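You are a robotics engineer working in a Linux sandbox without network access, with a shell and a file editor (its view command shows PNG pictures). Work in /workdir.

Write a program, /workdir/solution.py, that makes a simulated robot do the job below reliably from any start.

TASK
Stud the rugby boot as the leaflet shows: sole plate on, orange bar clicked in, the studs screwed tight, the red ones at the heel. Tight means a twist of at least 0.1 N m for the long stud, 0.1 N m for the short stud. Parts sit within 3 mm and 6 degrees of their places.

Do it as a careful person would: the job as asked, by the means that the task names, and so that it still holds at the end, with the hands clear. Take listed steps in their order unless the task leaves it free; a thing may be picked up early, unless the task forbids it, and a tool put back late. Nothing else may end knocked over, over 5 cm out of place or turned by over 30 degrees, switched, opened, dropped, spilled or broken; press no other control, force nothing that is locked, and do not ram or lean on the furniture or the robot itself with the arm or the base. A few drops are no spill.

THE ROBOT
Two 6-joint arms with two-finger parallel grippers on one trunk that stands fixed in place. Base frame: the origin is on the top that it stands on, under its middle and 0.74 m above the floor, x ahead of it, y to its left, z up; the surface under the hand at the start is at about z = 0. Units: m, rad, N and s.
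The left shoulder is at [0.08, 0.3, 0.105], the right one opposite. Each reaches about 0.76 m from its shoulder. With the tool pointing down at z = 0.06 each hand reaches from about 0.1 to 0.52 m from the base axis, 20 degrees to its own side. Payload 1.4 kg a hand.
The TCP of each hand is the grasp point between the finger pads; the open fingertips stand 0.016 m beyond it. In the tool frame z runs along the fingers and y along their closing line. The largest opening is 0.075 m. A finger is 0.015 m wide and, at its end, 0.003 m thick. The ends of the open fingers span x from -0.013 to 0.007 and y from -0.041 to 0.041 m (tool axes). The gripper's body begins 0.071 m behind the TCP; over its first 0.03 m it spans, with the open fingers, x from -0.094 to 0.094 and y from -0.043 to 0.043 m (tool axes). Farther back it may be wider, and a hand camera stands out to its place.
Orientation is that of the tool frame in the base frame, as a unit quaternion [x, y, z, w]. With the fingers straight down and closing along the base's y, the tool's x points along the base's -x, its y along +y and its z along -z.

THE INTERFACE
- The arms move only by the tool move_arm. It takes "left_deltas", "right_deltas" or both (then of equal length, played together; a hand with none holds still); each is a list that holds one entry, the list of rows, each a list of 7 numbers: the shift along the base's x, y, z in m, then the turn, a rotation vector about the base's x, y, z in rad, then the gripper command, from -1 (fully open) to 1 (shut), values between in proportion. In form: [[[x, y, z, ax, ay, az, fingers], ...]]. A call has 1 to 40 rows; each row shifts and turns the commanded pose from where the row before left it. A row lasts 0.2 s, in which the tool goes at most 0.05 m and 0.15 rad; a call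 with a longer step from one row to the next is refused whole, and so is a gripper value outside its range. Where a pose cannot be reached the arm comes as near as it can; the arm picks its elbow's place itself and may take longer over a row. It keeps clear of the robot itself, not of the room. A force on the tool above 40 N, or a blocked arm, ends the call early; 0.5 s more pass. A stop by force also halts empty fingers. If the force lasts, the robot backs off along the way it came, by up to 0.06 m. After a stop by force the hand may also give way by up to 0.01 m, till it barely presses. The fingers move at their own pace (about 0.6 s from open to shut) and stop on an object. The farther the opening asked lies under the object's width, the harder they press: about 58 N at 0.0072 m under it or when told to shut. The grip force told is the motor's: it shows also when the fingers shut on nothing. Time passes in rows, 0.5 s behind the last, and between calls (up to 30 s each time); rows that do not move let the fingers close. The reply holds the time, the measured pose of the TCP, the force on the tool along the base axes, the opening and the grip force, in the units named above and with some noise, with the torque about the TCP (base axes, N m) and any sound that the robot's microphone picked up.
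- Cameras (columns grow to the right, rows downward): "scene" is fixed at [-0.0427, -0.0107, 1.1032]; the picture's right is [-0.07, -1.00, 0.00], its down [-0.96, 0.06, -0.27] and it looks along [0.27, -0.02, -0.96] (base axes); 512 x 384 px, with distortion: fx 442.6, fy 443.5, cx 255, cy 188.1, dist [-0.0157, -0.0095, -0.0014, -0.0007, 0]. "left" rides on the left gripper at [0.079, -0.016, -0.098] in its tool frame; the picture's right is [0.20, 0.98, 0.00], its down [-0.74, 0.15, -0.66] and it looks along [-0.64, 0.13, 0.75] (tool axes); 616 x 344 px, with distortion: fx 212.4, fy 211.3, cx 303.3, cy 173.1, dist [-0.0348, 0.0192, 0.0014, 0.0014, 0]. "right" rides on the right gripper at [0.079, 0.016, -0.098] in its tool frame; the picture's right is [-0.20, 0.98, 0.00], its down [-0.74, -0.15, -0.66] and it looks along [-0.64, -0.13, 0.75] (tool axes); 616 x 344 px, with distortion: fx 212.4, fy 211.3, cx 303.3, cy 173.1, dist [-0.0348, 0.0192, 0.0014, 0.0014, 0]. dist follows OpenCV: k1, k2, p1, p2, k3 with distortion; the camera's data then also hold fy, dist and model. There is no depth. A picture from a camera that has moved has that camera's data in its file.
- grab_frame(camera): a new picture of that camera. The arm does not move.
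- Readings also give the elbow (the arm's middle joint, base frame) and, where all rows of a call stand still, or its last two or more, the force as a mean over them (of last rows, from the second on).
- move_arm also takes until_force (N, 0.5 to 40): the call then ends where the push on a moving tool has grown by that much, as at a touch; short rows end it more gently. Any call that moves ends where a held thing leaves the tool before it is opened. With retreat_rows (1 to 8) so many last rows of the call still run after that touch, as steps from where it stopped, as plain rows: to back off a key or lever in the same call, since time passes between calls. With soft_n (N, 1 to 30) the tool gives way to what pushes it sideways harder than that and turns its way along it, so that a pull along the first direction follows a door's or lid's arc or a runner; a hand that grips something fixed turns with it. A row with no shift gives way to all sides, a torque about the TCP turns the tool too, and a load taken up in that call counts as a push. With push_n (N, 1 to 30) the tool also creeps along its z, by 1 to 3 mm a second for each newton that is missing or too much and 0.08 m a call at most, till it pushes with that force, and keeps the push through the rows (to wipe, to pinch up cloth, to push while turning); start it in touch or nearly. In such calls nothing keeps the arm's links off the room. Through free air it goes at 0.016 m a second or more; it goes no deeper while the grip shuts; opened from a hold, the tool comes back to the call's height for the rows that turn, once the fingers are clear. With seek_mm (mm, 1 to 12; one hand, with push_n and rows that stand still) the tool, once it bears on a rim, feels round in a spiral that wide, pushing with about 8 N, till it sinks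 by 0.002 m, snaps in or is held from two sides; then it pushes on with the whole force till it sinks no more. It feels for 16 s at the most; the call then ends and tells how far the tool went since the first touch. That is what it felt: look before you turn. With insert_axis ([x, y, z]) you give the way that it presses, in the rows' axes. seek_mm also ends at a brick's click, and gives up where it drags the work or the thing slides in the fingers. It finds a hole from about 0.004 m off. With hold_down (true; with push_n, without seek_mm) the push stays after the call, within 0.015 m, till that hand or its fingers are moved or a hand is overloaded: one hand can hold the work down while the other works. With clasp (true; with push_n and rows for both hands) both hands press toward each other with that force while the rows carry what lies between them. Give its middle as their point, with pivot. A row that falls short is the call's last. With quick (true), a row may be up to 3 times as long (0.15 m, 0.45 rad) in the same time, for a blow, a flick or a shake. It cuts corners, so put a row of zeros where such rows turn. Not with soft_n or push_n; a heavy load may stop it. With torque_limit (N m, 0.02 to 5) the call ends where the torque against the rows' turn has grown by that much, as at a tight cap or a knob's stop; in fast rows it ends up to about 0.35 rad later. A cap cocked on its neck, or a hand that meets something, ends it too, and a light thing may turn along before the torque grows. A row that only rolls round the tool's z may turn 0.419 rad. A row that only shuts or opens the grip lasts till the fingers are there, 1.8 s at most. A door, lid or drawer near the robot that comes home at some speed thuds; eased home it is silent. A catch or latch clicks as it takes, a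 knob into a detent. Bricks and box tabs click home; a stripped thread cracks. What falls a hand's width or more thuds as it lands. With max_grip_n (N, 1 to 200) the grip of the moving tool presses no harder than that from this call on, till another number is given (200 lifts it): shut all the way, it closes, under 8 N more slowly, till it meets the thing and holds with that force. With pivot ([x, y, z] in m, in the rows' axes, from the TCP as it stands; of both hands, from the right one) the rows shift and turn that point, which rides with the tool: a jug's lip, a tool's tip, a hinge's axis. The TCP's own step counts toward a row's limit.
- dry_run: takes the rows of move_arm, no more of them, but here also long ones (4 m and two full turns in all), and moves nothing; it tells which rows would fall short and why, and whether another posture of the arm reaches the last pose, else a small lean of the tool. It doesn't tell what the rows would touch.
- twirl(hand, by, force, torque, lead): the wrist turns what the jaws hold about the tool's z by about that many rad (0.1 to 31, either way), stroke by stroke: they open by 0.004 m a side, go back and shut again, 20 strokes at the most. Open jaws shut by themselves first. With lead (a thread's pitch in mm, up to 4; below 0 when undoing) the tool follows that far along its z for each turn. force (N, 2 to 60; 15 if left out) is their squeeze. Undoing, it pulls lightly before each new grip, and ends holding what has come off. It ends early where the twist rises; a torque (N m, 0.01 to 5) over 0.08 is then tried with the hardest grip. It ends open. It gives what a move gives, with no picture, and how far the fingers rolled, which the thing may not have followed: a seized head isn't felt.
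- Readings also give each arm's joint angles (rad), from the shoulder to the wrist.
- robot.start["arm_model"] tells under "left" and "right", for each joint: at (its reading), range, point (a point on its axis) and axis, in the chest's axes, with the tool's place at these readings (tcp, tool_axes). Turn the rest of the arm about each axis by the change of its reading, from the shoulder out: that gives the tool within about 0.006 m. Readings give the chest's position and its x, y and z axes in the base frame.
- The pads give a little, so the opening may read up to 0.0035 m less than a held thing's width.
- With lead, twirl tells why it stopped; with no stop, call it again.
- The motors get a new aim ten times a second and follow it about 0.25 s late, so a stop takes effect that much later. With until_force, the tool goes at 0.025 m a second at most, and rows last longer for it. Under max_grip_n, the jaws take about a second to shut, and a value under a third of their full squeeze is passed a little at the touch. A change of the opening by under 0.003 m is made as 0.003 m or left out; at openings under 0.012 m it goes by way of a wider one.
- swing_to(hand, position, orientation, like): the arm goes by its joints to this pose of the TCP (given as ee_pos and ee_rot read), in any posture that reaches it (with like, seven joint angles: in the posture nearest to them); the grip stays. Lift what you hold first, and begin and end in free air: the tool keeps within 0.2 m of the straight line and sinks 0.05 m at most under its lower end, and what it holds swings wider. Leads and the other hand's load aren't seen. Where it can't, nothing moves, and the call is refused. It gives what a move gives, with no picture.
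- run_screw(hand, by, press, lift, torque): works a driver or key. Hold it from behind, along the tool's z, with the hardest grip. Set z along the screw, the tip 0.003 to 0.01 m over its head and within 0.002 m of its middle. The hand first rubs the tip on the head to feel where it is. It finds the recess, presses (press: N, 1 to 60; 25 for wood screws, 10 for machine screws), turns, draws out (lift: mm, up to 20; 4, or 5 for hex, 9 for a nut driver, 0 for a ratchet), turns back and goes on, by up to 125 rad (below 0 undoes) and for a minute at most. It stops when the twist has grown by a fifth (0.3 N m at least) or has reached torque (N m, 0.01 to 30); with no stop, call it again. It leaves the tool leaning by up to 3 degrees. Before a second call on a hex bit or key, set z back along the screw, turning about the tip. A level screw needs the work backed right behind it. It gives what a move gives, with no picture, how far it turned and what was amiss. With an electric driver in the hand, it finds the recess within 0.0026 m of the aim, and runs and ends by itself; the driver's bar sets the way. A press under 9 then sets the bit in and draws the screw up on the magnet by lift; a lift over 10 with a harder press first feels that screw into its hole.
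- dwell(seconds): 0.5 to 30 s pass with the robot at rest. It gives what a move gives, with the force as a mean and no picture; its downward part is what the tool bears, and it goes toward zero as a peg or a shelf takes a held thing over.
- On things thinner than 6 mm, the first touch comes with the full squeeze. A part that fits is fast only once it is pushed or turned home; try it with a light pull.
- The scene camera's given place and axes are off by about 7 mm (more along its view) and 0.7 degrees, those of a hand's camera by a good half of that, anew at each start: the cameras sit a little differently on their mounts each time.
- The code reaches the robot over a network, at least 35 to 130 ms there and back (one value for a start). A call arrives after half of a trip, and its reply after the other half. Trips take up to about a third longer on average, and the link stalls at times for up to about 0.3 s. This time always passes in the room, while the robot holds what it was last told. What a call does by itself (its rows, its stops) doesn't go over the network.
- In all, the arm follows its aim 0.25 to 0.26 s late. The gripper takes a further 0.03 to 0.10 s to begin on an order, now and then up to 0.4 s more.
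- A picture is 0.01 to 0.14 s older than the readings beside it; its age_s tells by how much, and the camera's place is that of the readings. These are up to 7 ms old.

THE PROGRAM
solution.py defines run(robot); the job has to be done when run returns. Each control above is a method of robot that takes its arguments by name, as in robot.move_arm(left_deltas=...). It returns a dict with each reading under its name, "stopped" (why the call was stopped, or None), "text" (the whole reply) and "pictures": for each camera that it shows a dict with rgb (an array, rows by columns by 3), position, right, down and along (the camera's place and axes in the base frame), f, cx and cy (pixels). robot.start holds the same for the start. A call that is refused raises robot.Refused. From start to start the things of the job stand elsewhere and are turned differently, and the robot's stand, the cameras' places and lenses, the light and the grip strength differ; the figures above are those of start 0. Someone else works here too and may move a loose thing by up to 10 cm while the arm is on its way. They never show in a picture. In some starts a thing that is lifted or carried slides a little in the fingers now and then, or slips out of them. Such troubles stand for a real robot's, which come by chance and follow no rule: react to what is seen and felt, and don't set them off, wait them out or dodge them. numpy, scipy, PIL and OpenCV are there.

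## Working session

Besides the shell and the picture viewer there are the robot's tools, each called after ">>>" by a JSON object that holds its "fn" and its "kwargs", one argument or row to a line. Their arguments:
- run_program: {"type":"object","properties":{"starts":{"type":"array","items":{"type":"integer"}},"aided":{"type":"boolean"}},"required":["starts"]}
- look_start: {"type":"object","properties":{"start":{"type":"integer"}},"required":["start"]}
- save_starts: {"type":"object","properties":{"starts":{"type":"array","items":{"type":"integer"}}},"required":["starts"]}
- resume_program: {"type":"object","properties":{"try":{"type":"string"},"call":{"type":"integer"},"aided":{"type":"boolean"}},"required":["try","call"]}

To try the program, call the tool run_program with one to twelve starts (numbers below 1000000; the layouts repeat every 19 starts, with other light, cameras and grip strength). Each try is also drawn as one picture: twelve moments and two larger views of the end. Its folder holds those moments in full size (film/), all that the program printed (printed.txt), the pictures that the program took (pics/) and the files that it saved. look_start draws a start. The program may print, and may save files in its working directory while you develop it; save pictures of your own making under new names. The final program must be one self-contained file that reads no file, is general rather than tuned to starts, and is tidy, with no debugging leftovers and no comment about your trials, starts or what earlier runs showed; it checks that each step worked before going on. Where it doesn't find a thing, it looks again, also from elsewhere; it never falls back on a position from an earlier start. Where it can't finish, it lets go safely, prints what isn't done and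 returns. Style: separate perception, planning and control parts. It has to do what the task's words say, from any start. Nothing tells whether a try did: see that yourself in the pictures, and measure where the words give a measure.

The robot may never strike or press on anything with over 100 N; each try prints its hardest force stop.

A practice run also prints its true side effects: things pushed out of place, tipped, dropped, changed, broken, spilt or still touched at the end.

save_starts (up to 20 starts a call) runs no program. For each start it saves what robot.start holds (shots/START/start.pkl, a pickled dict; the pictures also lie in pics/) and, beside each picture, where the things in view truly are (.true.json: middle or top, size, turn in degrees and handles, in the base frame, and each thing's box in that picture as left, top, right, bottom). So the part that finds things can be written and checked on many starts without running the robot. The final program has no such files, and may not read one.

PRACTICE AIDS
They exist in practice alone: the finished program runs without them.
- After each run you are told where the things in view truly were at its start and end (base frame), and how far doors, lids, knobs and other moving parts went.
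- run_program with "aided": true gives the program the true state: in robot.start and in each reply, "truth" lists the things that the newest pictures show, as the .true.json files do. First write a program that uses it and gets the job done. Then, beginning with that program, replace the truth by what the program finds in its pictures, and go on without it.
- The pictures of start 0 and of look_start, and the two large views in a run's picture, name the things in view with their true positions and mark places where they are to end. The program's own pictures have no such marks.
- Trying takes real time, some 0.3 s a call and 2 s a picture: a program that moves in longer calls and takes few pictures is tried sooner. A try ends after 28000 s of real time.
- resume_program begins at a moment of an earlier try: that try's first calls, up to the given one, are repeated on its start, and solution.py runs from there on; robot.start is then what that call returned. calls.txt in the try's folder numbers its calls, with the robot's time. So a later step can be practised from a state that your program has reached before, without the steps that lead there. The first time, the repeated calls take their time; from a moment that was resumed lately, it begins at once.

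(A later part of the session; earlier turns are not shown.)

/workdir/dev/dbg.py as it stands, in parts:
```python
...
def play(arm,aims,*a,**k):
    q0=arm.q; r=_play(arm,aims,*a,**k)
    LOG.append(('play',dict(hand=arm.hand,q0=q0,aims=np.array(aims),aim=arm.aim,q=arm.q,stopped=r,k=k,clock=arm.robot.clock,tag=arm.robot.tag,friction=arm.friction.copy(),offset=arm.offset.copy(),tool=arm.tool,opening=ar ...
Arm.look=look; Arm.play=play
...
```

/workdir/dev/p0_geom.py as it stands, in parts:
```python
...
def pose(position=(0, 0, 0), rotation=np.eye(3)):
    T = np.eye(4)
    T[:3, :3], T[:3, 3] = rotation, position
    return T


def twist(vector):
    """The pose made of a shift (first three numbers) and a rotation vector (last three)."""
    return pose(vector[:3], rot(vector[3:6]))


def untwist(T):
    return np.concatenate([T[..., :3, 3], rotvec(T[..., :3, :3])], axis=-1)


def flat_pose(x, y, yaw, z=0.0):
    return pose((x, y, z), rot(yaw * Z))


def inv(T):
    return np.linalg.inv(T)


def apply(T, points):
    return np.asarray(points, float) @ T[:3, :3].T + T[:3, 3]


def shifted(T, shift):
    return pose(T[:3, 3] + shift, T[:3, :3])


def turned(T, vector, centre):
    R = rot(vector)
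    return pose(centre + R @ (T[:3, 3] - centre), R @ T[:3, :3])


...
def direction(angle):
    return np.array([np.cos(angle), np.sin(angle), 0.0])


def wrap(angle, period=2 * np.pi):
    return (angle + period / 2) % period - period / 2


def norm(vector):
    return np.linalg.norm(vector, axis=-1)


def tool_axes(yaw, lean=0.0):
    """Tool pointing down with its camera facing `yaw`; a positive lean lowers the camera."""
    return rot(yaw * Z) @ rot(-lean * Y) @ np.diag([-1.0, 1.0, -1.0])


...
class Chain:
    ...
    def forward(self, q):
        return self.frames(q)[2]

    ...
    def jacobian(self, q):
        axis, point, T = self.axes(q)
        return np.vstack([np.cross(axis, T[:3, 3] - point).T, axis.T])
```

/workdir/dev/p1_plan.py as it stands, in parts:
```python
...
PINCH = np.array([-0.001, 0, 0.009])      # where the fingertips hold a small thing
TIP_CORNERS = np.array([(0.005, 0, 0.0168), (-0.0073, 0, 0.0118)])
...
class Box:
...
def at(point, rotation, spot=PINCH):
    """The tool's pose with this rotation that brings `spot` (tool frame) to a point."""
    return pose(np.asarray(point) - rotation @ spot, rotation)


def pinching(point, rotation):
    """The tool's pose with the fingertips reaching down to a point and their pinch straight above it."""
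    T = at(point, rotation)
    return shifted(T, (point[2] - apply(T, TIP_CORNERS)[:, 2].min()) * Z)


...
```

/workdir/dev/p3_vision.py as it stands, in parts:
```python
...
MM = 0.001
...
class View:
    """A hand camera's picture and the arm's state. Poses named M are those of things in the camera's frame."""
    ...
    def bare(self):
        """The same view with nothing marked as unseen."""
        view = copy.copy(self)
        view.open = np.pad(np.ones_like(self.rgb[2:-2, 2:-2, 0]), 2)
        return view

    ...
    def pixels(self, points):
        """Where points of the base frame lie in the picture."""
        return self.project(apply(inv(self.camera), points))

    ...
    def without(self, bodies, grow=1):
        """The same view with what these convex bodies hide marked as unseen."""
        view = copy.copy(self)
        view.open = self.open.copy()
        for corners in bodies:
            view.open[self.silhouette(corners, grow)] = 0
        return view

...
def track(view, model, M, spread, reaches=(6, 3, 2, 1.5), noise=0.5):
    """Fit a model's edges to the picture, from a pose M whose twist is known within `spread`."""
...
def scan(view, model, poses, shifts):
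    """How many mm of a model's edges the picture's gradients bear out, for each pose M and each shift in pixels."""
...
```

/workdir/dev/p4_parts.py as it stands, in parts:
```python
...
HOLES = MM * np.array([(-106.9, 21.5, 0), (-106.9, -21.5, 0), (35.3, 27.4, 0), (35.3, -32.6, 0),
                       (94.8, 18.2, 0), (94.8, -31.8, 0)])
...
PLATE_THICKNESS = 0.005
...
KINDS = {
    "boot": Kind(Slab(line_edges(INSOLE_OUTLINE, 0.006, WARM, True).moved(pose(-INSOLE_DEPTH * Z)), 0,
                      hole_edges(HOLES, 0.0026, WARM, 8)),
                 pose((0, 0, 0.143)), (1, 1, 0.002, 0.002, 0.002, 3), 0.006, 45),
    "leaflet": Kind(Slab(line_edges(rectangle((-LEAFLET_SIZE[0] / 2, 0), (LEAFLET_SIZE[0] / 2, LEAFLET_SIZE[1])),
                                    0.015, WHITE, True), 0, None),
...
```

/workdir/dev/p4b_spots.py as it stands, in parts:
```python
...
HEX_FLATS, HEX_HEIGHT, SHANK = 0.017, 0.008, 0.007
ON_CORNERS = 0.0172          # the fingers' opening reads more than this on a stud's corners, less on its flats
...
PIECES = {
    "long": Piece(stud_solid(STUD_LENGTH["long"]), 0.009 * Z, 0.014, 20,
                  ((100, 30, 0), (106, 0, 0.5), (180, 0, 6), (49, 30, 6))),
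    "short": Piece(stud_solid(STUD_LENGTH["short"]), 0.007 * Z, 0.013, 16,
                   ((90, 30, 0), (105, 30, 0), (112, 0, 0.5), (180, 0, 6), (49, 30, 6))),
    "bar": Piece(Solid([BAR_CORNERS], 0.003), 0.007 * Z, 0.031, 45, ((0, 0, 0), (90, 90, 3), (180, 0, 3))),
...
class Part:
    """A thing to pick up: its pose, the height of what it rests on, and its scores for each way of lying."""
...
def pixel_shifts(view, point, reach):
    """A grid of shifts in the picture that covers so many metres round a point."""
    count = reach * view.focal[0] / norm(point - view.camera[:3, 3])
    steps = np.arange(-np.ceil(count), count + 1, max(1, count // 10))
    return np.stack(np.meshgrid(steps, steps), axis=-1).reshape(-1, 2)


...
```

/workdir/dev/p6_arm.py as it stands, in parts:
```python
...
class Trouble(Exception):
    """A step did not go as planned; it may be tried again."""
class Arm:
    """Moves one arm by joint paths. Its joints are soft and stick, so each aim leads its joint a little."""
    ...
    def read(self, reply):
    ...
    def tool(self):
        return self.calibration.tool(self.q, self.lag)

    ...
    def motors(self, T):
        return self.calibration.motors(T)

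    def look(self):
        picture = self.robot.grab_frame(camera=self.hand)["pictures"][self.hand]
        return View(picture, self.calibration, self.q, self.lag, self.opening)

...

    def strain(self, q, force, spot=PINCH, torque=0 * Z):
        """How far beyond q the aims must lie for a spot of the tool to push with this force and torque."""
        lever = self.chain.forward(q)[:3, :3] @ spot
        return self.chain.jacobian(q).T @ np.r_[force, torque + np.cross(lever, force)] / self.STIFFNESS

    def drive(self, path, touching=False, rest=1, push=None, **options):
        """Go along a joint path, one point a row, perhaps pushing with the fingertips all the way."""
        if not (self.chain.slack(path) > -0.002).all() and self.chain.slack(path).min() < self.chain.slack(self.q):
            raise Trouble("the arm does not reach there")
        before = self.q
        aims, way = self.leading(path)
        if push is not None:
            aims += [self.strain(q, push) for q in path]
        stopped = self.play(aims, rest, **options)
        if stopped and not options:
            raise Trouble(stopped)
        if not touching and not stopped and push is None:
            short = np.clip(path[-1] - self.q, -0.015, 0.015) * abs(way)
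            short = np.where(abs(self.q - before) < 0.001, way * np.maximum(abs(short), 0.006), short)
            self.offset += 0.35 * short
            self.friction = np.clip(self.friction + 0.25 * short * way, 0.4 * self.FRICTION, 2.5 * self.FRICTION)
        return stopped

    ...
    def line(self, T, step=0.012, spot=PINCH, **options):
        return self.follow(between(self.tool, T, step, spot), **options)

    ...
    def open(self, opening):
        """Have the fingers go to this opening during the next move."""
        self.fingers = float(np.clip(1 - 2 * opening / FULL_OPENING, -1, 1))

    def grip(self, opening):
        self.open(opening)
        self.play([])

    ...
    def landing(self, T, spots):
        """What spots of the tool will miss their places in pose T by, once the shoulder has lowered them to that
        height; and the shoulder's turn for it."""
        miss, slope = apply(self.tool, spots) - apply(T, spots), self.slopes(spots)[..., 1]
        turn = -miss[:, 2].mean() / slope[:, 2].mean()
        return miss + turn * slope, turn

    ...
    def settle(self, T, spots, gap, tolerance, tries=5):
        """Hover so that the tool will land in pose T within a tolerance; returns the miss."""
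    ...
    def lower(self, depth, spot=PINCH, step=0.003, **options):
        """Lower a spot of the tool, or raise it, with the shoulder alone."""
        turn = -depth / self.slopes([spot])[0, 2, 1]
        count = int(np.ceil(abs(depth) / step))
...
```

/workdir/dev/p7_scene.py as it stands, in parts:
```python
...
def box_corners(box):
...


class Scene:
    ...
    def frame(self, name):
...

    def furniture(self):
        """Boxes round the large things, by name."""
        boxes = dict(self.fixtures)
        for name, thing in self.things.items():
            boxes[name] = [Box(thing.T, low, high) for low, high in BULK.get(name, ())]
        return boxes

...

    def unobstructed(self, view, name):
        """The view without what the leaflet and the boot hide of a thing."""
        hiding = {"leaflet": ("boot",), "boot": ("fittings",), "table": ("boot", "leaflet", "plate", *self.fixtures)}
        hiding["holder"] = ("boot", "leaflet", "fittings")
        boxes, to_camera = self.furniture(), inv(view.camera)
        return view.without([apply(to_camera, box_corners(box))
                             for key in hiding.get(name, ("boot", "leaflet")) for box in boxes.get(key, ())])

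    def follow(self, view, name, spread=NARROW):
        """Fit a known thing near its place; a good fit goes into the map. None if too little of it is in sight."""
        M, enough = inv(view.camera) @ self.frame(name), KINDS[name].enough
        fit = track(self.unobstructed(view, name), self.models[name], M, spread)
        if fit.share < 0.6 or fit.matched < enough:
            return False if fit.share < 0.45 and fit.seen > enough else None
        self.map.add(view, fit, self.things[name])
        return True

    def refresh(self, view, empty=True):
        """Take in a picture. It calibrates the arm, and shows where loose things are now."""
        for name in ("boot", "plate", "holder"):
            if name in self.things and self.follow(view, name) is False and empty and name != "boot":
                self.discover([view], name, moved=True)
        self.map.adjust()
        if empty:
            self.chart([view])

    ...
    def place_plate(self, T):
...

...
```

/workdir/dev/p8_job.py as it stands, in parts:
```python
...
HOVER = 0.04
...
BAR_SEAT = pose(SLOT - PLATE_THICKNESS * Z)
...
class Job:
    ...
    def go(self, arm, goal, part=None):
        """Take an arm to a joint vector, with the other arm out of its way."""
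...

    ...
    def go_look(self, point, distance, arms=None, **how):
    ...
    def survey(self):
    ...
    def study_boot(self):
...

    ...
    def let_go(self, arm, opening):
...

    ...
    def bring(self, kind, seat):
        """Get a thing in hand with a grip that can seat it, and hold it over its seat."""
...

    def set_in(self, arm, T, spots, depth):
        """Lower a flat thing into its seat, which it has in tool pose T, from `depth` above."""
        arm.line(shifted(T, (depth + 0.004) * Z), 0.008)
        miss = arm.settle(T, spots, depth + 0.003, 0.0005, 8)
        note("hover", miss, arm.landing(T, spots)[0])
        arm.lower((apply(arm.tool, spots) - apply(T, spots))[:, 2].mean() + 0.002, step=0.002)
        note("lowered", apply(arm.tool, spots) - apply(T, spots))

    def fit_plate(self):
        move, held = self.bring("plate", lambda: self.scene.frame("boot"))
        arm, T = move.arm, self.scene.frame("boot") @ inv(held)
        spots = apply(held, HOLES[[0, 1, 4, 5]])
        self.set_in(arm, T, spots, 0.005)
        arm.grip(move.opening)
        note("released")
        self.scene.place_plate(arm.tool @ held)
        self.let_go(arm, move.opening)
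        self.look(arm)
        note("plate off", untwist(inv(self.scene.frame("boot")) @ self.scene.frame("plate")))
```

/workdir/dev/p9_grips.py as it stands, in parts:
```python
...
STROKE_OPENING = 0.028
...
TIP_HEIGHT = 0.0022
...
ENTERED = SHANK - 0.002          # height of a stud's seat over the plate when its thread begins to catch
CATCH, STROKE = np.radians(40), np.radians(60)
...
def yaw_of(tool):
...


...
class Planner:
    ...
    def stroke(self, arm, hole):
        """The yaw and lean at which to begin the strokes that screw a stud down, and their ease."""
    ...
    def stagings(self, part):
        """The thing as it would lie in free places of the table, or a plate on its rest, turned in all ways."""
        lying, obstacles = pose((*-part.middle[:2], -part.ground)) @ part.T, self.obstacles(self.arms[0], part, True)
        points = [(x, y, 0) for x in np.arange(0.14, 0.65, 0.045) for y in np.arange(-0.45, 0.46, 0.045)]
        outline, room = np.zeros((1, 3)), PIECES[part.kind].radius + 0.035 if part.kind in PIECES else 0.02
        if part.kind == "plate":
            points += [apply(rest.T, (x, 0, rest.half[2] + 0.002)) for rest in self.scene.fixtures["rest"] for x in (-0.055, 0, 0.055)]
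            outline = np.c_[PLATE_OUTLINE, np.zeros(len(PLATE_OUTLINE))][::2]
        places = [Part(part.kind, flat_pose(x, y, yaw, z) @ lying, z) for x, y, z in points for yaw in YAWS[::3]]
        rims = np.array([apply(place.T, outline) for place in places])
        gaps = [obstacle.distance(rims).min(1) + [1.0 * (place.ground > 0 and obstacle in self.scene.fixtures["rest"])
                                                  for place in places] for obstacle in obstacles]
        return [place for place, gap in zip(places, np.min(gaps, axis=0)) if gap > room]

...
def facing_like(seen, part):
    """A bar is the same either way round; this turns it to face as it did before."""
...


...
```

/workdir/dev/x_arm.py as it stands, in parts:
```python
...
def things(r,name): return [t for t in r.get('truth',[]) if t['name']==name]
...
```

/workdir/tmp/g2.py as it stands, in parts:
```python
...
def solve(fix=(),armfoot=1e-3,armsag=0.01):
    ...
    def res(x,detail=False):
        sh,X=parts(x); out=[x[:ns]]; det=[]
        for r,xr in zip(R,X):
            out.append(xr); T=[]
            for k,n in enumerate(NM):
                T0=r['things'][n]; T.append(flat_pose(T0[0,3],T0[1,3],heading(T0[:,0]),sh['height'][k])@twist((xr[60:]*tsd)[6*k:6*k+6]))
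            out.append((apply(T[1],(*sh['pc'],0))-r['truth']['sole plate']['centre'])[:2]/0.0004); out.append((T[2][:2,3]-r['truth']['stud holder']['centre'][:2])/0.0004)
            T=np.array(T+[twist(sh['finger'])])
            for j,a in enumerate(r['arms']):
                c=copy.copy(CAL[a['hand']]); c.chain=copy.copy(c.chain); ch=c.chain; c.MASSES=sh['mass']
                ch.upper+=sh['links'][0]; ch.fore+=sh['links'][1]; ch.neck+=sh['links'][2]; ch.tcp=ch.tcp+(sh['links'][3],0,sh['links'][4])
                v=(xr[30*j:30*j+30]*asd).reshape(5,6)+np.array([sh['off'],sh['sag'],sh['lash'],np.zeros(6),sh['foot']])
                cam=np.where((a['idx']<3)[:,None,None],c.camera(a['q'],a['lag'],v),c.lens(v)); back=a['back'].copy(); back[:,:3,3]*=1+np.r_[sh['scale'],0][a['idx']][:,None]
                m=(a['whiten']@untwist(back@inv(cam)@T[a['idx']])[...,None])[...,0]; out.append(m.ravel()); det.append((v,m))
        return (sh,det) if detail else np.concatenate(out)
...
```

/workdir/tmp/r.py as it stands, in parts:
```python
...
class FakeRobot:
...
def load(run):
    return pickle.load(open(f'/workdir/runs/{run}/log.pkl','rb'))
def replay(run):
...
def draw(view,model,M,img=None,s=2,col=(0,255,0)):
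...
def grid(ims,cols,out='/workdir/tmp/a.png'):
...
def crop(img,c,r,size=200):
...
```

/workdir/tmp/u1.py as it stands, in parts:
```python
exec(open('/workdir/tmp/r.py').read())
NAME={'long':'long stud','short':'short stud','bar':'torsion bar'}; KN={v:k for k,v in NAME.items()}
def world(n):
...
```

```bash
cd /workdir && cat > tmp/n.py <<'E'
# usage: n.py run [tagfilter...]   compact view of notes
import pickle,sys,numpy as np
from scipy.spatial.transform import Rotation
NAME={'long':'long stud','short':'short stud','bar':'torsion bar','plate':'sole plate'}
def lean(T): return np.degrees(np.arctan2(-T[2,0],-T[2,2]))
def f(x):
    if x is None or isinstance(x,(str,bool,int,np.bool_)): return str(x)
    if isinstance(x,dict):
        if 'hand' in x: return f"{x['hand'][0].upper()} m{x['merit']:.2f} {lean(x['take']):.0f}>{lean(x['leave']):.0f}{'' if x['final'] else ' ST '+str((x['leave'][:2,3]*1000).round().astype(int).tolist())}"
        T=x['T']; a=T[:,0] if x['kind'] in('bar','plate') else T[:,2]
        return f"{x['kind']}{(x['middle']*1000).round().astype(int).tolist()} y{np.degrees(np.arctan2(a[1],a[0])):.0f} t{np.degrees(np.arccos(min(T[2,2],1))):.0f} s{x['score']:.0f}"
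    x=np.asarray(x,float)
    if x.shape==(4,4): return f"T{(x[:3,3]*1000).round(1).tolist()}{np.degrees(Rotation.from_matrix(x[:3,:3]).as_euler('yxz')).round(1).tolist()}"
    return str((x*1000).round(1).tolist()).replace(' ','')
for run in sys.argv[1].split(','):
    L=pickle.load(open(f'/workdir/runs/{run}/log.pkl','rb')); kind=None; print('==',run); P=None
    for k,e in L:
        if k!='note': continue
        for x in e['a']:
            if isinstance(x,dict) and 'kind' in x: kind=x['kind']
            if isinstance(x,dict) and 'hand' in x: hand=x['hand']
        if len(sys.argv)>2 and not any(e['tag'].startswith(t) for t in sys.argv[2:]): continue
        a=e['a']; P=e['tools'][hand][:3,3] if kind else None
        if e['tag']=='plan': P=a[0]['middle']
        if e['tag']=='in hand' and a[2] is not None: D=np.linalg.inv(a[1])@a[2]; a=[a[0],D]+a[4:]
        ts=[t for t in e['truth'] if kind and t['name']==NAME[kind]]; s=''
        if ts: t=min(ts,key=lambda t:np.linalg.norm(np.array(t['centre'])-P)); s=f" || {[round(c*1000) for c in t['centre']]} y{t['yaw']:.0f} t{t['tilt']}"
        print(f"{e['clock']:.0f} {e['tag']}:",*map(f,a),s)
E
python tmp/n.py 028_start0,028_start3,028_start10,028_start1,028_start7
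```

```text
== 028_start0
82 plan: plate[509, 339, 17] y-9 t0 s0 L m1.14 30>30  || [509, 336, 15] y-9 t0
96 at part: plate[509, 339, 17] y-9 t0 s0 0.7 [-0.2,-0.9,-0.1]  || [509, 336, 15] y-9 t0
98 gripped: plate[509, 339, 17] y-9 t0 s0 43.2  || [509, 336, 15] y-9 t0
105 in hand: plate T[-0.7, -0.2, -0.4][-0.1, -0.4, 0.1]  || [369, 5, 188] y-89 t0
114 hover: 0.5 [[-0.3,0.3,0.5],[-0.3,0.3,0.9],[-0.2,0.2,-0.9],[-0.2,0.2,-0.5]]  || [365, 0, 147] y-90 t1
116 lowered: [[-0.0,0.4,2.3],[-0.0,0.4,2.3],[-0.1,0.4,1.6],[-0.1,0.4,1.7]]  || [366, 0, 142] y-90 t1
118 released:  || [367, 0, 140] y-90 t0
120 plate off: [-0.4,-0.2,2.7,0.9,3.7,-0.7]  || [367, 0, 140] y-90 t0
123 plate off: [-0.4,-0.2,2.8,0.9,3.6,-0.7]  || [367, 0, 140] y-90 t0
== 028_start3
83 plan: plate[315, 367, 17] y-4 t0 s0 L m1.16 30>30  || [325, 363, 15] y-4 t0
98 at part: plate[316, 367, 17] y-4 t0 s0 0.7 [-0.4,0.5,-1.1]  || [325, 363, 15] y-4 t0
99 gripped: plate[316, 367, 17] y-4 t0 s0 43.8  || [325, 362, 15] y-4 t0
106 in hand: plate T[0.3, -0.8, -0.5][0.4, 0.1, -0.2]  || [366, 53, 194] y-89 t1
116 hover: 0.6 [[-0.1,0.5,0.2],[-0.2,0.5,0.9],[0.3,0.4,-0.9],[0.2,0.4,-0.2]]  || [365, 51, 147] y-90 t1
117 lowered: [[-0.5,0.9,4.0],[-0.5,0.8,4.1],[-0.3,0.9,3.8],[-0.3,0.8,4.0]]  || [366, 50, 145] y-90 t0
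118 released:  || [366, 50, 143] y-90 t1
121 plate off: [-0.7,-0.2,2.9,-5.8,2.3,0.9]  || [366, 50, 143] y-90 t1
123 plate off: [-0.7,-0.2,2.9,-5.8,2.2,0.9]  || [366, 50, 143] y-90 t1
== 028_start10
84 plan: plate[424, 370, 17] y28 t0 s0 L m1.14 30>30  || [418, 365, 15] y28 t0
100 at part: plate[424, 370, 17] y28 t0 s0 1.0 [0.2,0.8,-1.1]  || [418, 365, 15] y28 t0
101 gripped: plate[424, 370, 17] y28 t0 s0 43.4  || [419, 365, 15] y28 t0
109 in hand: plate T[-0.1, -0.1, -0.3][0.0, -0.1, 0.4]  || [368, 3, 191] y-89 t1
119 hover: 0.9 [[-0.5,0.6,1.0],[-0.5,0.5,1.2],[-0.2,0.5,-1.2],[-0.2,0.4,-1.0]]  || [365, 0, 147] y-90 t1
120 lowered: [[-0.3,0.5,3.5],[-0.3,0.4,3.3],[-0.1,0.5,2.3],[-0.1,0.4,2.1]]  || [366, 0, 143] y-90 t1
121 released:  || [367, 0, 140] y-90 t0
124 plate off: [-0.2,0.1,0.2,-0.2,9.2,0.7]  || [367, 0, 140] y-90 t0
126 plate off: [-0.2,0.1,0.2,-0.3,9.2,0.7]  || [367, 0, 140] y-90 t0
== 028_start1
85 plan: plate[289, 264, 17] y-20 t0 s0 L m0.53 5>5 ST [209, 314]  || [278, 266, 15] y-19 t0
94 at part: plate[289, 265, 17] y-20 t0 s0 0.1 [1.7,0.3,0.3]  || [278, 266, 15] y-19 t0
96 gripped: plate[289, 265, 17] y-20 t0 s0 44.3  || [279, 267, 15] y-18 t0
109 plan: plate[235, 284, 16] y-49 t4 s0 L m0.73 30>33  || [223, 286, 13] y-48 t4
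123 at part: plate[235, 284, 16] y-49 t4 s0 1.2 [1.5,-0.1,1.7]  || [223, 286, 13] y-48 t4
125 gripped: plate[235, 284, 16] y-49 t4 s0 42.5  || [224, 286, 13] y-48 t4
132 in hand: plate T[-1.1, -0.1, -0.3][0.2, -2.8, 0.2]  || [369, 6, 187] y-89 t1
142 hover: 0.7 [[-0.5,-0.1,-0.5],[-0.4,-0.1,0.6],[-0.6,-0.1,-0.7],[-0.5,-0.1,0.6]]  || [366, 1, 149] y-90 t1
144 lowered: [[-0.2,-0.6,1.4],[-0.1,-0.5,2.2],[-0.6,-0.5,2.4],[-0.6,-0.4,3.4]]  || [367, 0, 143] y-90 t1
145 released:  || [367, 0, 140] y-90 t0
147 plate off: [1.1,0.7,2.7,-15.6,-7.4,-2.1]  || [367, 0, 140] y-90 t0
150 plate off: [1.1,0.7,2.6,-15.5,-7.4,-2.1]  || [367, 0, 140] y-90 t0
== 028_start7
90 plan: plate[511, 454, 17] y-15 t0 s0 L m0.52 10>10 ST [447, 509]  || [512, 452, 15] y-15 t0
98 at part: plate[511, 454, 17] y-15 t0 s0 1.0 [-0.3,0.9,1.0]  || [512, 452, 15] y-15 t0
100 gripped: plate[511, 454, 17] y-15 t0 s0 44.5  || [513, 453, 15] y-15 t0
```

```bash
cd /workdir && cat >> tmp/r.py <<'E'
def views_of(run):
    """views with the calibration and things known at the following note"""
    L=load(run); job=Job(FakeRobot(L[0][1])); arms={a.hand:a for a in job.arms}; out=[]; pend=[]
    for k,e in L[1:]:
        if k=='view' and e['hand']:
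            p=dict(e['pic']); p['rgb']=cv2.imdecode(p['rgb'],1); c=copy.copy(arms[e['hand']].calibration); c.values=e['values']
            v=View(p,c,e['q'],e['lag'],e['opening']); v.tag=e['tag']; v.truth=e['truth']; v.clock=e['clock']; v.hand=e['hand']; out.append(v); pend.append(v)
        if k=='note':
            for v in pend: v.things=e['things']; v.next=e
            pend=[]
    return out
E
cat > tmp/u4.py <<'E'
exec(open('/workdir/tmp/r.py').read())
ims=[]
for run in ('028_start0','028_start3'):
    V=views_of(run)
    for v in V[-2:]:
        M=inv(v.camera)@v.things['plate']; img=draw(v,KINDS['plate'].model,M,s=3)
        c=v.pixels(apply(v.things['plate'],(0.02,0,0)))*3; ims.append(crop(img,c,380,760)[130:630])
grid(ims,2)
E
python tmp/u4.py
```

```text
(no output)
```

View /workdir/tmp/a.png

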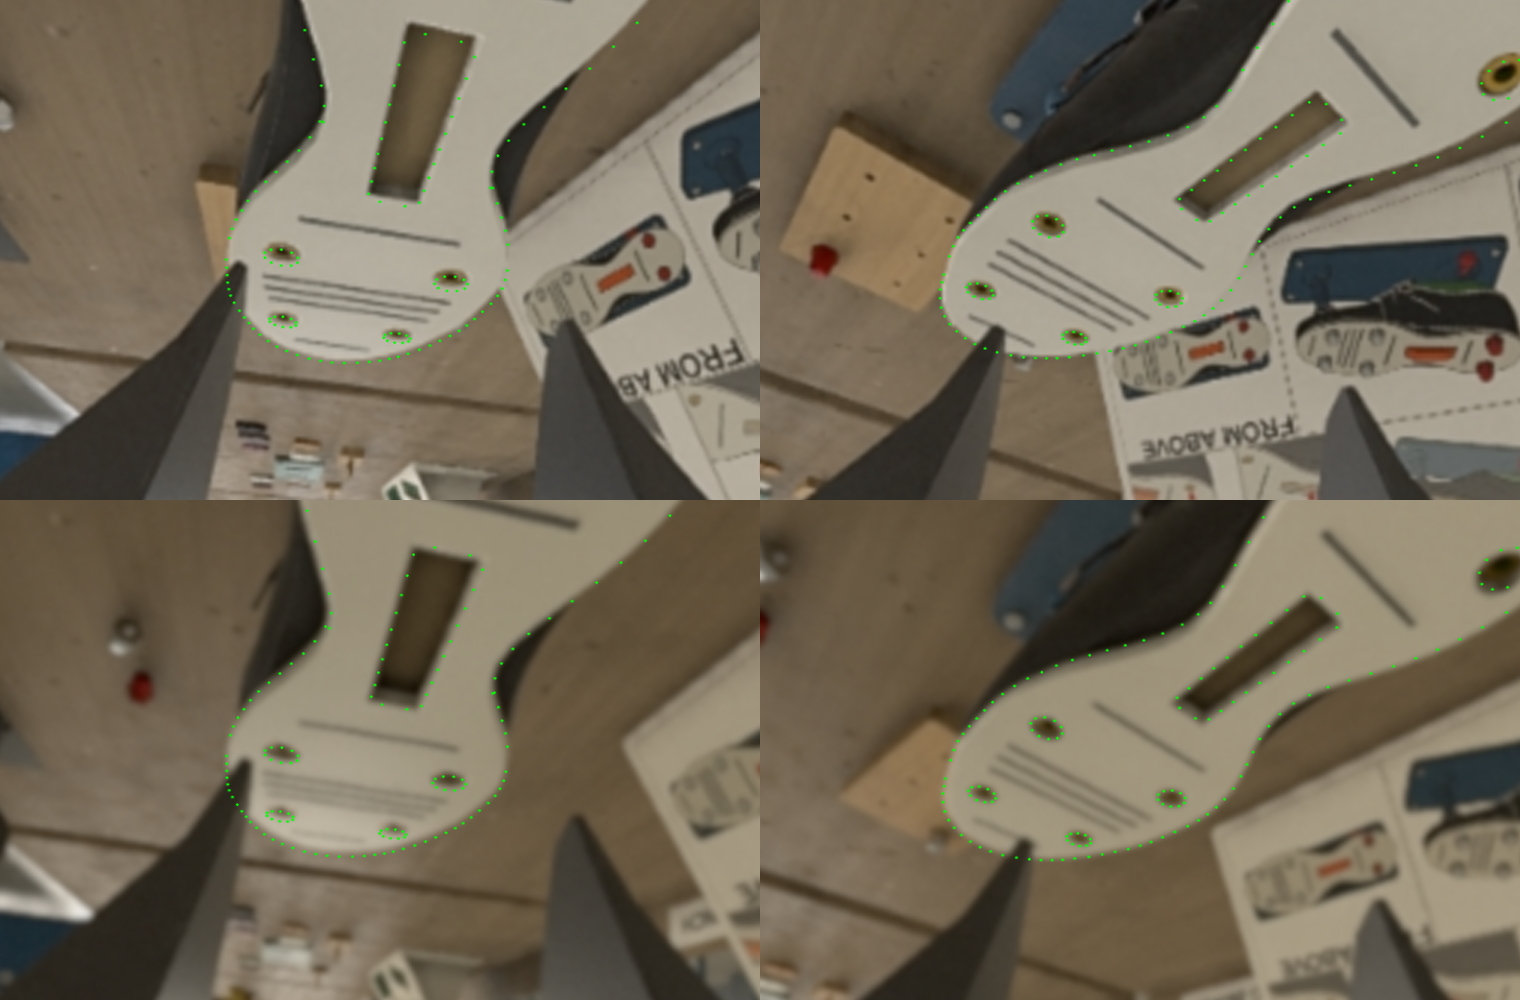

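```bash
cd /workdir && python - <<'E'
p='dev/p7_scene.py'; s=open(p).read()
a=s.index('    def unobstructed('); b=s.index('    def follow(')
s=s[:a]+'''    def unobstructed(self, view, name):
        """The view without what hides a thing, or the table."""
        hiding = {"leaflet": ("boot",), "table": ("boot", "leaflet", "plate", *self.fixtures)}.get(name, ("boot", "leaflet"))
        if name == "boot" or (name == "plate" and name in self.things and self.frame(name)[2, 3] > 0.1):
            hiding = ("fittings",)
        boxes, to_camera = self.furniture(), inv(view.camera)
        return view.without([apply(to_camera, box_corners(box)) for key in hiding for box in boxes.get(key, ())])

'''+s[b:]
s=s.replace('''        for name in ("boot", "plate", "holder"):
            if name in self.things and self.follow(view, name) is False''','''        covered = "plate" in self.things and self.frame("plate")[2, 3] > 0.1
        for name in ("boot", "plate", "holder")[covered:]:
            if name in self.things and self.follow(view, name) is False''')
open(p,'w').write(s)
E
cat > tmp/rp.py <<'E'
# replay a logged run through the current code:  exec, then rerun(run, work)
exec(open('/workdir/tmp/r.py').read())
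class End(BaseException): pass
VIEWS=[]
def rerun(run,work,until=1e9):
    L=[x for x in load(run) if x[0]!='note']; pos=[1]; robot=FakeRobot(L[0][1]); robot.truth=[]; robot.clock=0; job=Job(robot); arms={a.hand:a for a in job.arms}; VIEWS.clear()
    def apply_play(e):
        a=arms[e['hand']]; a.lag=np.clip(a.lag+(abs(e['q']-a.q)>0.0012)*(e['q']-a.q)/0.003,-1,1); a.q=e['q']; a.opening=e['opening']; robot.truth=e['truth']; robot.clock=e['clock']
        a.reply={'stopped':e['stopped'],'text':e.get('text','')}
    def play(arm,*a,**k):
        if pos[0]>=len(L): raise End
        if L[pos[0]][0]=='play' and L[pos[0]][1]['hand']==arm.hand: e=L[pos[0]][1]; apply_play(e); pos[0]+=1; return e['stopped']
    def grab(camera):
        while pos[0]<len(L) and L[pos[0]][0]=='play': apply_play(L[pos[0]][1]); pos[0]+=1
        if pos[0]>=len(L) or robot.clock>until: raise End
        e=L[pos[0]][1]; pos[0]+=1; p=dict(e['pic']); p['rgb']=cv2.imdecode(p['rgb'],1); robot.truth=e['truth']
        assert (e['hand'] or 'scene')==camera,(e['hand'],camera,e['clock'])
        if e['hand']: a=arms[e['hand']]; a.q,a.lag,a.opening=e['q'],e['lag'],e['opening']
        return {'pictures':{camera:p}}
    robot.grab_frame=grab; Arm.play=play; Arm.travel=lambda arm,*a,**k: (play(arm),None)[1]; Arm.drive=lambda arm,*a,**k: play(arm)
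    try: work(job)
    except End: pass
    return job
E
cat > tmp/u5.py <<'E'
exec(open('/workdir/tmp/rp.py').read())
def note(tag,*a):
    if tag=='plate off':
        D=twist(a[0]); print(run,(a[0]*1000).round(1),'holes z',(apply(D,HOLES)[:,2]*1000).round(1))
def work(job):
    job.survey(); job.study_boot(); job.fit_plate()
    job.go_look(job.scene.frame('boot')[:3,3],0.24,[job.arms[0]]); note("plate off", untwist(inv(job.scene.frame("boot")) @ job.scene.frame("plate")))
for run in ('028_start0','028_start3','028_start10','028_start1'): rerun(run,work)
E
python tmp/u5.py
```

```text
Traceback (most recent call last):
  File "/workdir/tmp/u5.py", line 8, in <module>
    for run in ('028_start0','028_start3','028_start10','028_start1'): rerun(run,work)
                                                                       ~~~~~^^^^^^^^^^
  File "<string>", line 21, in rerun
  File "/workdir/tmp/u5.py", line 6, in work
    job.survey(); job.study_boot(); job.fit_plate()
                  ~~~~~~~~~~~~~~^^
  File "<string>", line 63, in study_boot
  File "<string>", line 45, in go_look
  File "<string>", line 35, in look
  File "<string>", line 82, in refresh
TypeError: slice indices must be integers or None or have an __index__ method
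```

```bash
cd /workdir && python - <<'E'
p='dev/p7_scene.py'; s=open(p).read()
s=s.replace('''        covered = "plate" in self.things and self.frame("plate")[2, 3] > 0.1
        for name in ("boot", "plate", "holder")[covered:]:''','''        for name in ("plate", "holder") if self.covered() else ("boot", "plate", "holder"):''')
s=s.replace('''(name == "plate" and name in self.things and self.frame(name)[2, 3] > 0.1):''','''(name == "plate" and self.covered()):''')
s=s.replace('''    def furniture(self):''','''    def covered(self):
        """Whether the plate lies on the boot."""
        return "plate" in self.things and self.frame("plate")[2, 3] > 0.1

    def furniture(self):''')
open(p,'w').write(s)
E
python tmp/u5.py
```

```text
028_start0 [ 1.2 -0.1 -0.4 -0.9 -1.7 -2. ] holes z [-0.6 -0.6 -0.4 -0.4 -0.3 -0.3]
028_start0 [ 0.8  0.2 -0.1 -5.8 -2.  -1.3] holes z [-0.4 -0.2 -0.2  0.2 -0.   0.3]
028_start3 [  0.5  -0.4   1.8 -11.   18.8   6.8] holes z [ 3.5  4.   0.8  1.4 -0.2  0.3]
028_start3 [ 0.4 -0.3  2.2 -9.9 18.   6.5] holes z [3.9 4.3 1.3 1.8 0.3 0.8]
028_start10 [ 0.4  0.3 -0.4 -2.8 -2.3 -2.9] holes z [-0.7 -0.6 -0.4 -0.3 -0.3 -0.1]
028_start10 [-0.1  0.6 -0.1 -6.2 -2.5 -3.1] holes z [-0.5 -0.2 -0.2  0.2  0.   0.3]
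028_start1 [ 1.2  0.4 -0.2 -5.3 -1.5  2.9] holes z [-0.5 -0.3 -0.3 -0.  -0.2  0.1]
028_start1 [ 0.6  0.4 -0.2 -5.8 -1.7  2.9] holes z [-0.5 -0.2 -0.3  0.1 -0.1  0.2]
```

```bash
cd /workdir && python - <<'E'
p='dev/p6_arm.py'; s=open(p).read()
s=s.replace('''    def strain(self, q, force, spot=PINCH, torque=0 * Z):
        """How far beyond q the aims must lie for a spot of the tool to push with this force and torque."""
        lever = self.chain.forward(q)[:3, :3] @ spot
        return self.chain.jacobian(q).T @ np.r_[force, torque + np.cross(lever, force)] / self.STIFFNESS

    def drive(self, path, touching=False, rest=1, push=None, **options):
        """Go along a joint path, one point a row, perhaps pushing with the fingertips all the way."""
''','''    def strain(self, q, force, spot=PINCH, torque=0 * Z):
        """How far beyond q the aims must lie for a spot of the tool to push with this force and torque."""
        lever = self.chain.forward(q)[:3, :3] @ spot
        return self.chain.jacobian(q).T @ np.r_[force, torque + np.cross(lever, force)] / self.STIFFNESS

    def drive(self, path, touching=False, rest=1, push=None, grip=None, **options):
        """Go along a joint path, one point a row, perhaps pushing all the way, or setting the fingers first."""
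''')
s=s.replace('''        stopped = self.play(aims, rest, **options)
        if stopped and not options:
            raise Trouble(stopped)''','''        if grip is not None:
            self.open(grip)
            aims = np.vstack([self.aim, aims])
        stopped = self.play(aims, rest, **options)
        if stopped and not ("torque_limit" in options and "torque" in stopped):
            raise Trouble(stopped)''')
s+='''
    def bear(self, force, spot=PINCH, torque=0 * Z):
        """Push on what the tool touches or holds, then ease off. Returns its pose under that load."""
        q = self.q
        strain = self.strain(q, force, spot, torque)
        self.play([q + self.offset + share * (strain + self.friction * np.tanh(strain / 0.004)) for share in (0.5, 1)], 2)
        loaded = self.tool
        self.play([q + self.offset])
        return loaded

    def press(self, spot, most, sound):
        """Press down harder and harder with a spot of the tool, till a sound is heard. Returns whether it was."""
        q, trim, heard = self.q, np.zeros(6), False
        for force in np.arange(4, most, 3):
            strain = self.strain(q, -force * Z, spot)
            stopped = self.play([q + self.offset + strain + trim + self.friction * np.tanh(strain / 0.004)])
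            heard = sound in self.reply["text"]
            if heard or stopped or norm((apply(self.tool, spot) - apply(self.calibration.tool(q, self.lag), spot))[:2]) > 0.012:
                break
            trim += 0.5 * (q - self.q) * [1, 0, 1, 1, 1, 1]
        self.play([self.aim + share * (q + self.offset - self.aim) for share in (0.4, 0.8, 1)])
        note("pressed", force / 1000, heard, trim)
        return heard
'''
open(p,'w').write(s)

p='dev/p9_grips.py'; s=open(p).read()
s=s.replace("(-0.055, 0, 0.055)","(-0.045, 0, 0.045)")
s+='''

class HoleSearch:
    """Where a hole may lie round its expected place, given the taps that missed it."""

    CATCHES = 0.0009          # how near a tap has to be

    def __init__(self, spread):
        steps = np.arange(-0.007, 0.0071, 0.00025)
        self.offsets = np.stack(np.meshgrid(steps, steps, [0.0], indexing="ij"), axis=-1)[:, :, 0]
        self.belief = (1 + (norm(self.offsets) / spread) ** 2 / 5) ** -3.5

    def missed(self, offset):
        self.belief *= 1 - 0.9 / (1 + (norm((self.offsets - offset)[..., :2]) / self.CATCHES) ** 6)

    def likeliest(self):
        chance = cv2.GaussianBlur(self.belief, (0, 0), 2.2)
        return self.offsets[np.unravel_index(chance.argmax(), chance.shape)]
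'''
open(p,'w').write(s)

p='dev/p7_scene.py'; s=open(p).read()
s+='''
    def on_plate(self, view, kind, T):
        """Where a part that should have pose T on the plate is, or None."""
        piece, view = PIECES[kind], view.bare()
        M = inv(view.camera) @ T
        shifts = pixel_shifts(view, T[:3, 3], 0.004)
        scores = scan(view, piece.model, [M], shifts)[0]
        fit = track(view, piece.model, M, (0.001, 0.001, 0.003, 0.05, 0.1, 0.05), (4, 2.5, 1.5, 1.5))
        self.score = scores.max()
        return view.camera @ fit.M if scores.max() > 0.7 * piece.enough else None

    def fitted(self, kind, T):
        corners = PIECES[kind].model.corners
        self.fixtures["fittings"].append(Box(T, corners.min(0).clip((-1, -1, 0)), corners.max(0)))
'''
open(p,'w').write(s)

p='dev/p8_job.py'; s=open(p).read()
a=s.index('    def set_in(')
s=s[:a]+'''    def set_in(self, arm, T, spots, depth):
        """Lower a flat thing into its seat, `depth` deep, which it has in tool pose T; wiggle it if it catches."""
        def height():
            return (apply(arm.tool, spots) - apply(T, spots))[:, 2]

        arm.line(shifted(T, (depth + 0.004) * Z), 0.008)
        miss = arm.settle(T, spots, depth + 0.003, 0.0005, 6)
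        note("hover", miss, arm.landing(T, spots)[0].mean(0))
        arm.lower(height().mean() + 0.003, step=0.002)
        note("lowered", (apply(arm.tool, spots) - apply(T, spots)).mean(0), height())
        for size in (0.002, 0.003, 0.004):
            if height().max() < 0.45 * depth:
                break
            level, middle = shifted(T, height().mean() * Z), apply(T, spots).mean(0)
            sway = [turned(shifted(level, size * direction(angle)), 3 * size * np.sin(1.5 * angle) * Z, middle)
                    for angle in np.arange(12) * np.pi / 3]
            arm.follow(np.array(sway + [level]), push=-1.5 * Z)
            note("wiggled", (apply(arm.tool, spots) - apply(T, spots)).mean(0), height())

    def fit_plate(self):
        move, held = self.bring("plate", lambda: self.scene.frame("boot"))
        arm, T = move.arm, self.scene.frame("boot") @ inv(held)
        self.set_in(arm, T, apply(held, HOLES[[0, 1, 4, 5]]), PLATE_THICKNESS)
        self.scene.place_plate(arm.tool @ held)
        self.let_go(arm, move.opening)
        self.look(arm)
        off = inv(self.scene.frame("boot")) @ self.scene.frame("plate")
        note("plate off", untwist(off), apply(off, HOLES)[:, 2])
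        if (apply(off, HOLES) - HOLES)[:, 2].max() > 0.0015 or norm(apply(off, HOLES) - HOLES).max() > 0.003:
            raise Trouble("the plate has not dropped over the inserts")

    def fit_bar(self):
        def seat():
            return self.scene.frame("plate") @ BAR_SEAT

        move, held = self.bring("bar", seat)
        arm = move.arm
        T = facing_like(Part("bar", seat(), 0), Part("bar", arm.tool @ held, 0)).T @ inv(held)
        self.set_in(arm, shifted(T, MM * Z), apply(held, [(-0.03, 0, 0), (0.03, 0, 0)]), 0.004)
        self.let_go(arm, move.opening)
        seen = self.scene.on_plate(self.look(arm), "bar", seat())
        note("bar off", None if seen is None else untwist(inv(seat()) @ seen), self.scene.score / 1000)
        top = at(apply(seat(), (0, 0, 0.014)), T[:3, :3], TIP_CORNERS[0])
        arm.line(shifted(top, 0.008 * Z), grip=0)
        arm.settle(top, TIP_CORNERS[:1], 0.006, 0.001, 3)
        arm.lower((apply(arm.tool, TIP_CORNERS[0]) - apply(top, TIP_CORNERS[0]))[2] + 0.002)
        heard = arm.press(TIP_CORNERS[0], 36, "snap")
        arm.rise(HOVER)
        arm.grip(move.opening)
        seen = self.scene.on_plate(self.look(arm), "bar", seat())
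        note("bar off", None if seen is None else untwist(inv(seat()) @ seen), self.scene.score / 1000)
        if not heard:
            raise Trouble("the bar has not clicked in")
        self.scene.fitted("bar", seat())

    # ---- the studs

    def find_hole(self, arm, T, tip):
        """Tap with a stud's shank round its place in tool pose T, first beside it for the height, till it drops in."""
        search, levels = HoleSearch(0.0015), []
        offset, gap = 0.004 * direction(yaw_of(T)), 0.006
        arm.line(shifted(T, offset + gap * Z), 0.008, tip)
        for _ in range(50):
            level = np.median(levels) if levels else -0.002
            target = shifted(T, offset + level * Z)
            miss = arm.settle(target, [tip], gap, 0.0005 if levels else 0.001, 2)
            aim = arm.landing(target, [tip])[0][0] + offset
            arm.lower((apply(arm.tool, tip) - apply(target, tip))[2] + 0.0045, tip)
            spot = apply(arm.tool, tip) - apply(T, tip)
            note("tap", offset[:2], aim[:2], spot, arm.q - arm.aim)
            if levels and spot[2] < level - 0.0012:
                return
            levels.append(spot[2])
            search.missed(spot)
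            offset, gap = search.likeliest(), 0.003
            arm.lower(-gap, tip)
        raise Trouble("the stud's hole was not found")

    def catch_thread(self, arm, T, tip):
        """Turn a stud that is in its hole a little way, and try with a light pull whether its thread holds."""
        point = apply(arm.tool, tip)
        start = at(point, T[:3, :3], tip)
        arm.follow(np.array([turned(start, -angle * Z, point) for angle in np.linspace(0, CATCH, 18)]), push=-2.5 * Z)
        note("turned", apply(arm.tool, tip) - point)
        rise = (apply(arm.bear(2.0 * Z), tip) - point)[2]
        note("pulled", rise)
        return rise < 0.006

    def start_stud(self, kind, hole):
        """Set a stud in its hole so that it holds. Returns a tool yaw at which the fingers face its flats."""
        def seat():
            return self.scene.frame("plate") @ pose(hole)

        move, held = self.bring(kind, seat)
        arm, tip = move.arm, apply(held, -SHANK * Z)
        T = at(seat()[:3, 3], tool_axes(yaw_of(move.leave), np.arctan2(-held[0, 2], -held[2, 2])), tip)
        for _ in range(3):
            self.find_hole(arm, T, tip)
            if self.catch_thread(arm, T, tip):
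                break
            arm.rise(0.015)
        else:
            raise Trouble("the stud's thread does not catch")
        flats = yaw_of(arm.tool) + np.pi / 6 * (arm.opening > ON_CORNERS)
        self.let_go(arm, move.opening)
        note("started", flats)
        return flats

    def screw_down(self, kind, hole, flats, strokes=50):
        """Turn a stud stroke by stroke till it bears a twist without giving."""
        seat = self.scene.frame("plate") @ pose(hole)
        arm, yaw, lean, _ = max(((arm, *self.planner.stroke(arm, seat[:3, 3])) for arm in self.arms),
                                key=lambda plan: min(plan[3], 1.2) + 0.3 * (norm(plan[0].q - plan[0].rest) > 0.2))

        def tools(first, last, step):
            yaws = np.linspace(first, last, int(abs(last - first) / step) + 2)
            return np.array([pinching(centre + TIP_HEIGHT * Z, tool_axes(angle, lean)) for angle in yaws])

        centre, first = seat[:3, 3], yaw - (yaw - flats + 0.05) % STROKE
        arm.open(STROKE_OPENING)
        self.go(arm, arm.motors(shifted(tools(first, first, 1)[0], HOVER * Z)))
        view = self.look(arm)
        seat = self.scene.frame("plate") @ pose(hole)
        seen = self.scene.on_plate(view, kind, flat_pose(*seat[:2, 3], flats, seat[2, 3] + ENTERED))
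        note("standing", None if seen is None else seen[:3, 3] - seat[:3, 3], self.scene.score / 1000)
        centre = seat[:3, 3].copy()
        arm.line(tools(first, first, 1)[0], 0.006)
        arm.settle(tools(first, first, 1)[0], [PINCH], 0, 0.001, 3)
        for count in range(strokes):
            stopped = arm.follow(tools(first, yaw - STROKE, 0.12 if count < 28 else 0.06)[1:], touching=True, grip=0, torque_limit=0.3)
            note("stroke", count, apply(arm.tool, PINCH) - apply(tools(first, first, 1)[0], PINCH), arm.opening, yaw_of(arm.tool) - yaw + STROKE, bool(stopped))
            if stopped:
                before = yaw_of(arm.tool)
                give = wrap(before - yaw_of(arm.bear(0 * Z, torque=-0.35 * Z)))
                note("tight", give)
                if give < 0.15:
                    break
            arm.follow(tools(yaw_of(arm.tool), yaw, 0.14)[1:], grip=STROKE_OPENING)
            first = yaw
        self.let_go(arm, STROKE_OPENING)
        self.scene.fitted(kind, seat)
'''
s=s.replace("yaws = np.linspace(first, last, int(abs(last - first) / step) + 2)","yaws = first + np.linspace(0, wrap(last - first), int(abs(wrap(last - first)) / step) + 2)")
open(p,'w').write(s)
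p='dev/dbg.py'; s=open(p).read()
s=s.replace("stopped=r,k=k,","stopped=r,k=k,text=' '.join(l for l in arm.reply['text'].split('\\n') if 'heard' in l),")
open(p,'w').write(s)
E
cat > dev/y3.py <<'E'
def work(robot):
    job=Job(robot); robot.tag='survey'; job.survey(); robot.tag='boot'; job.study_boot(); job.fit_plate(); job.fit_bar()
    for k,(kind,hole) in enumerate(zip(['long']*2+['short']*4,HOLES)):
        flats=job.start_stud(kind,hole); job.screw_down(kind,hole,flats,50 if k==0 else 2)
        if k==3: break
E
./mk dev/y3.py
```

```text
(no output)
```

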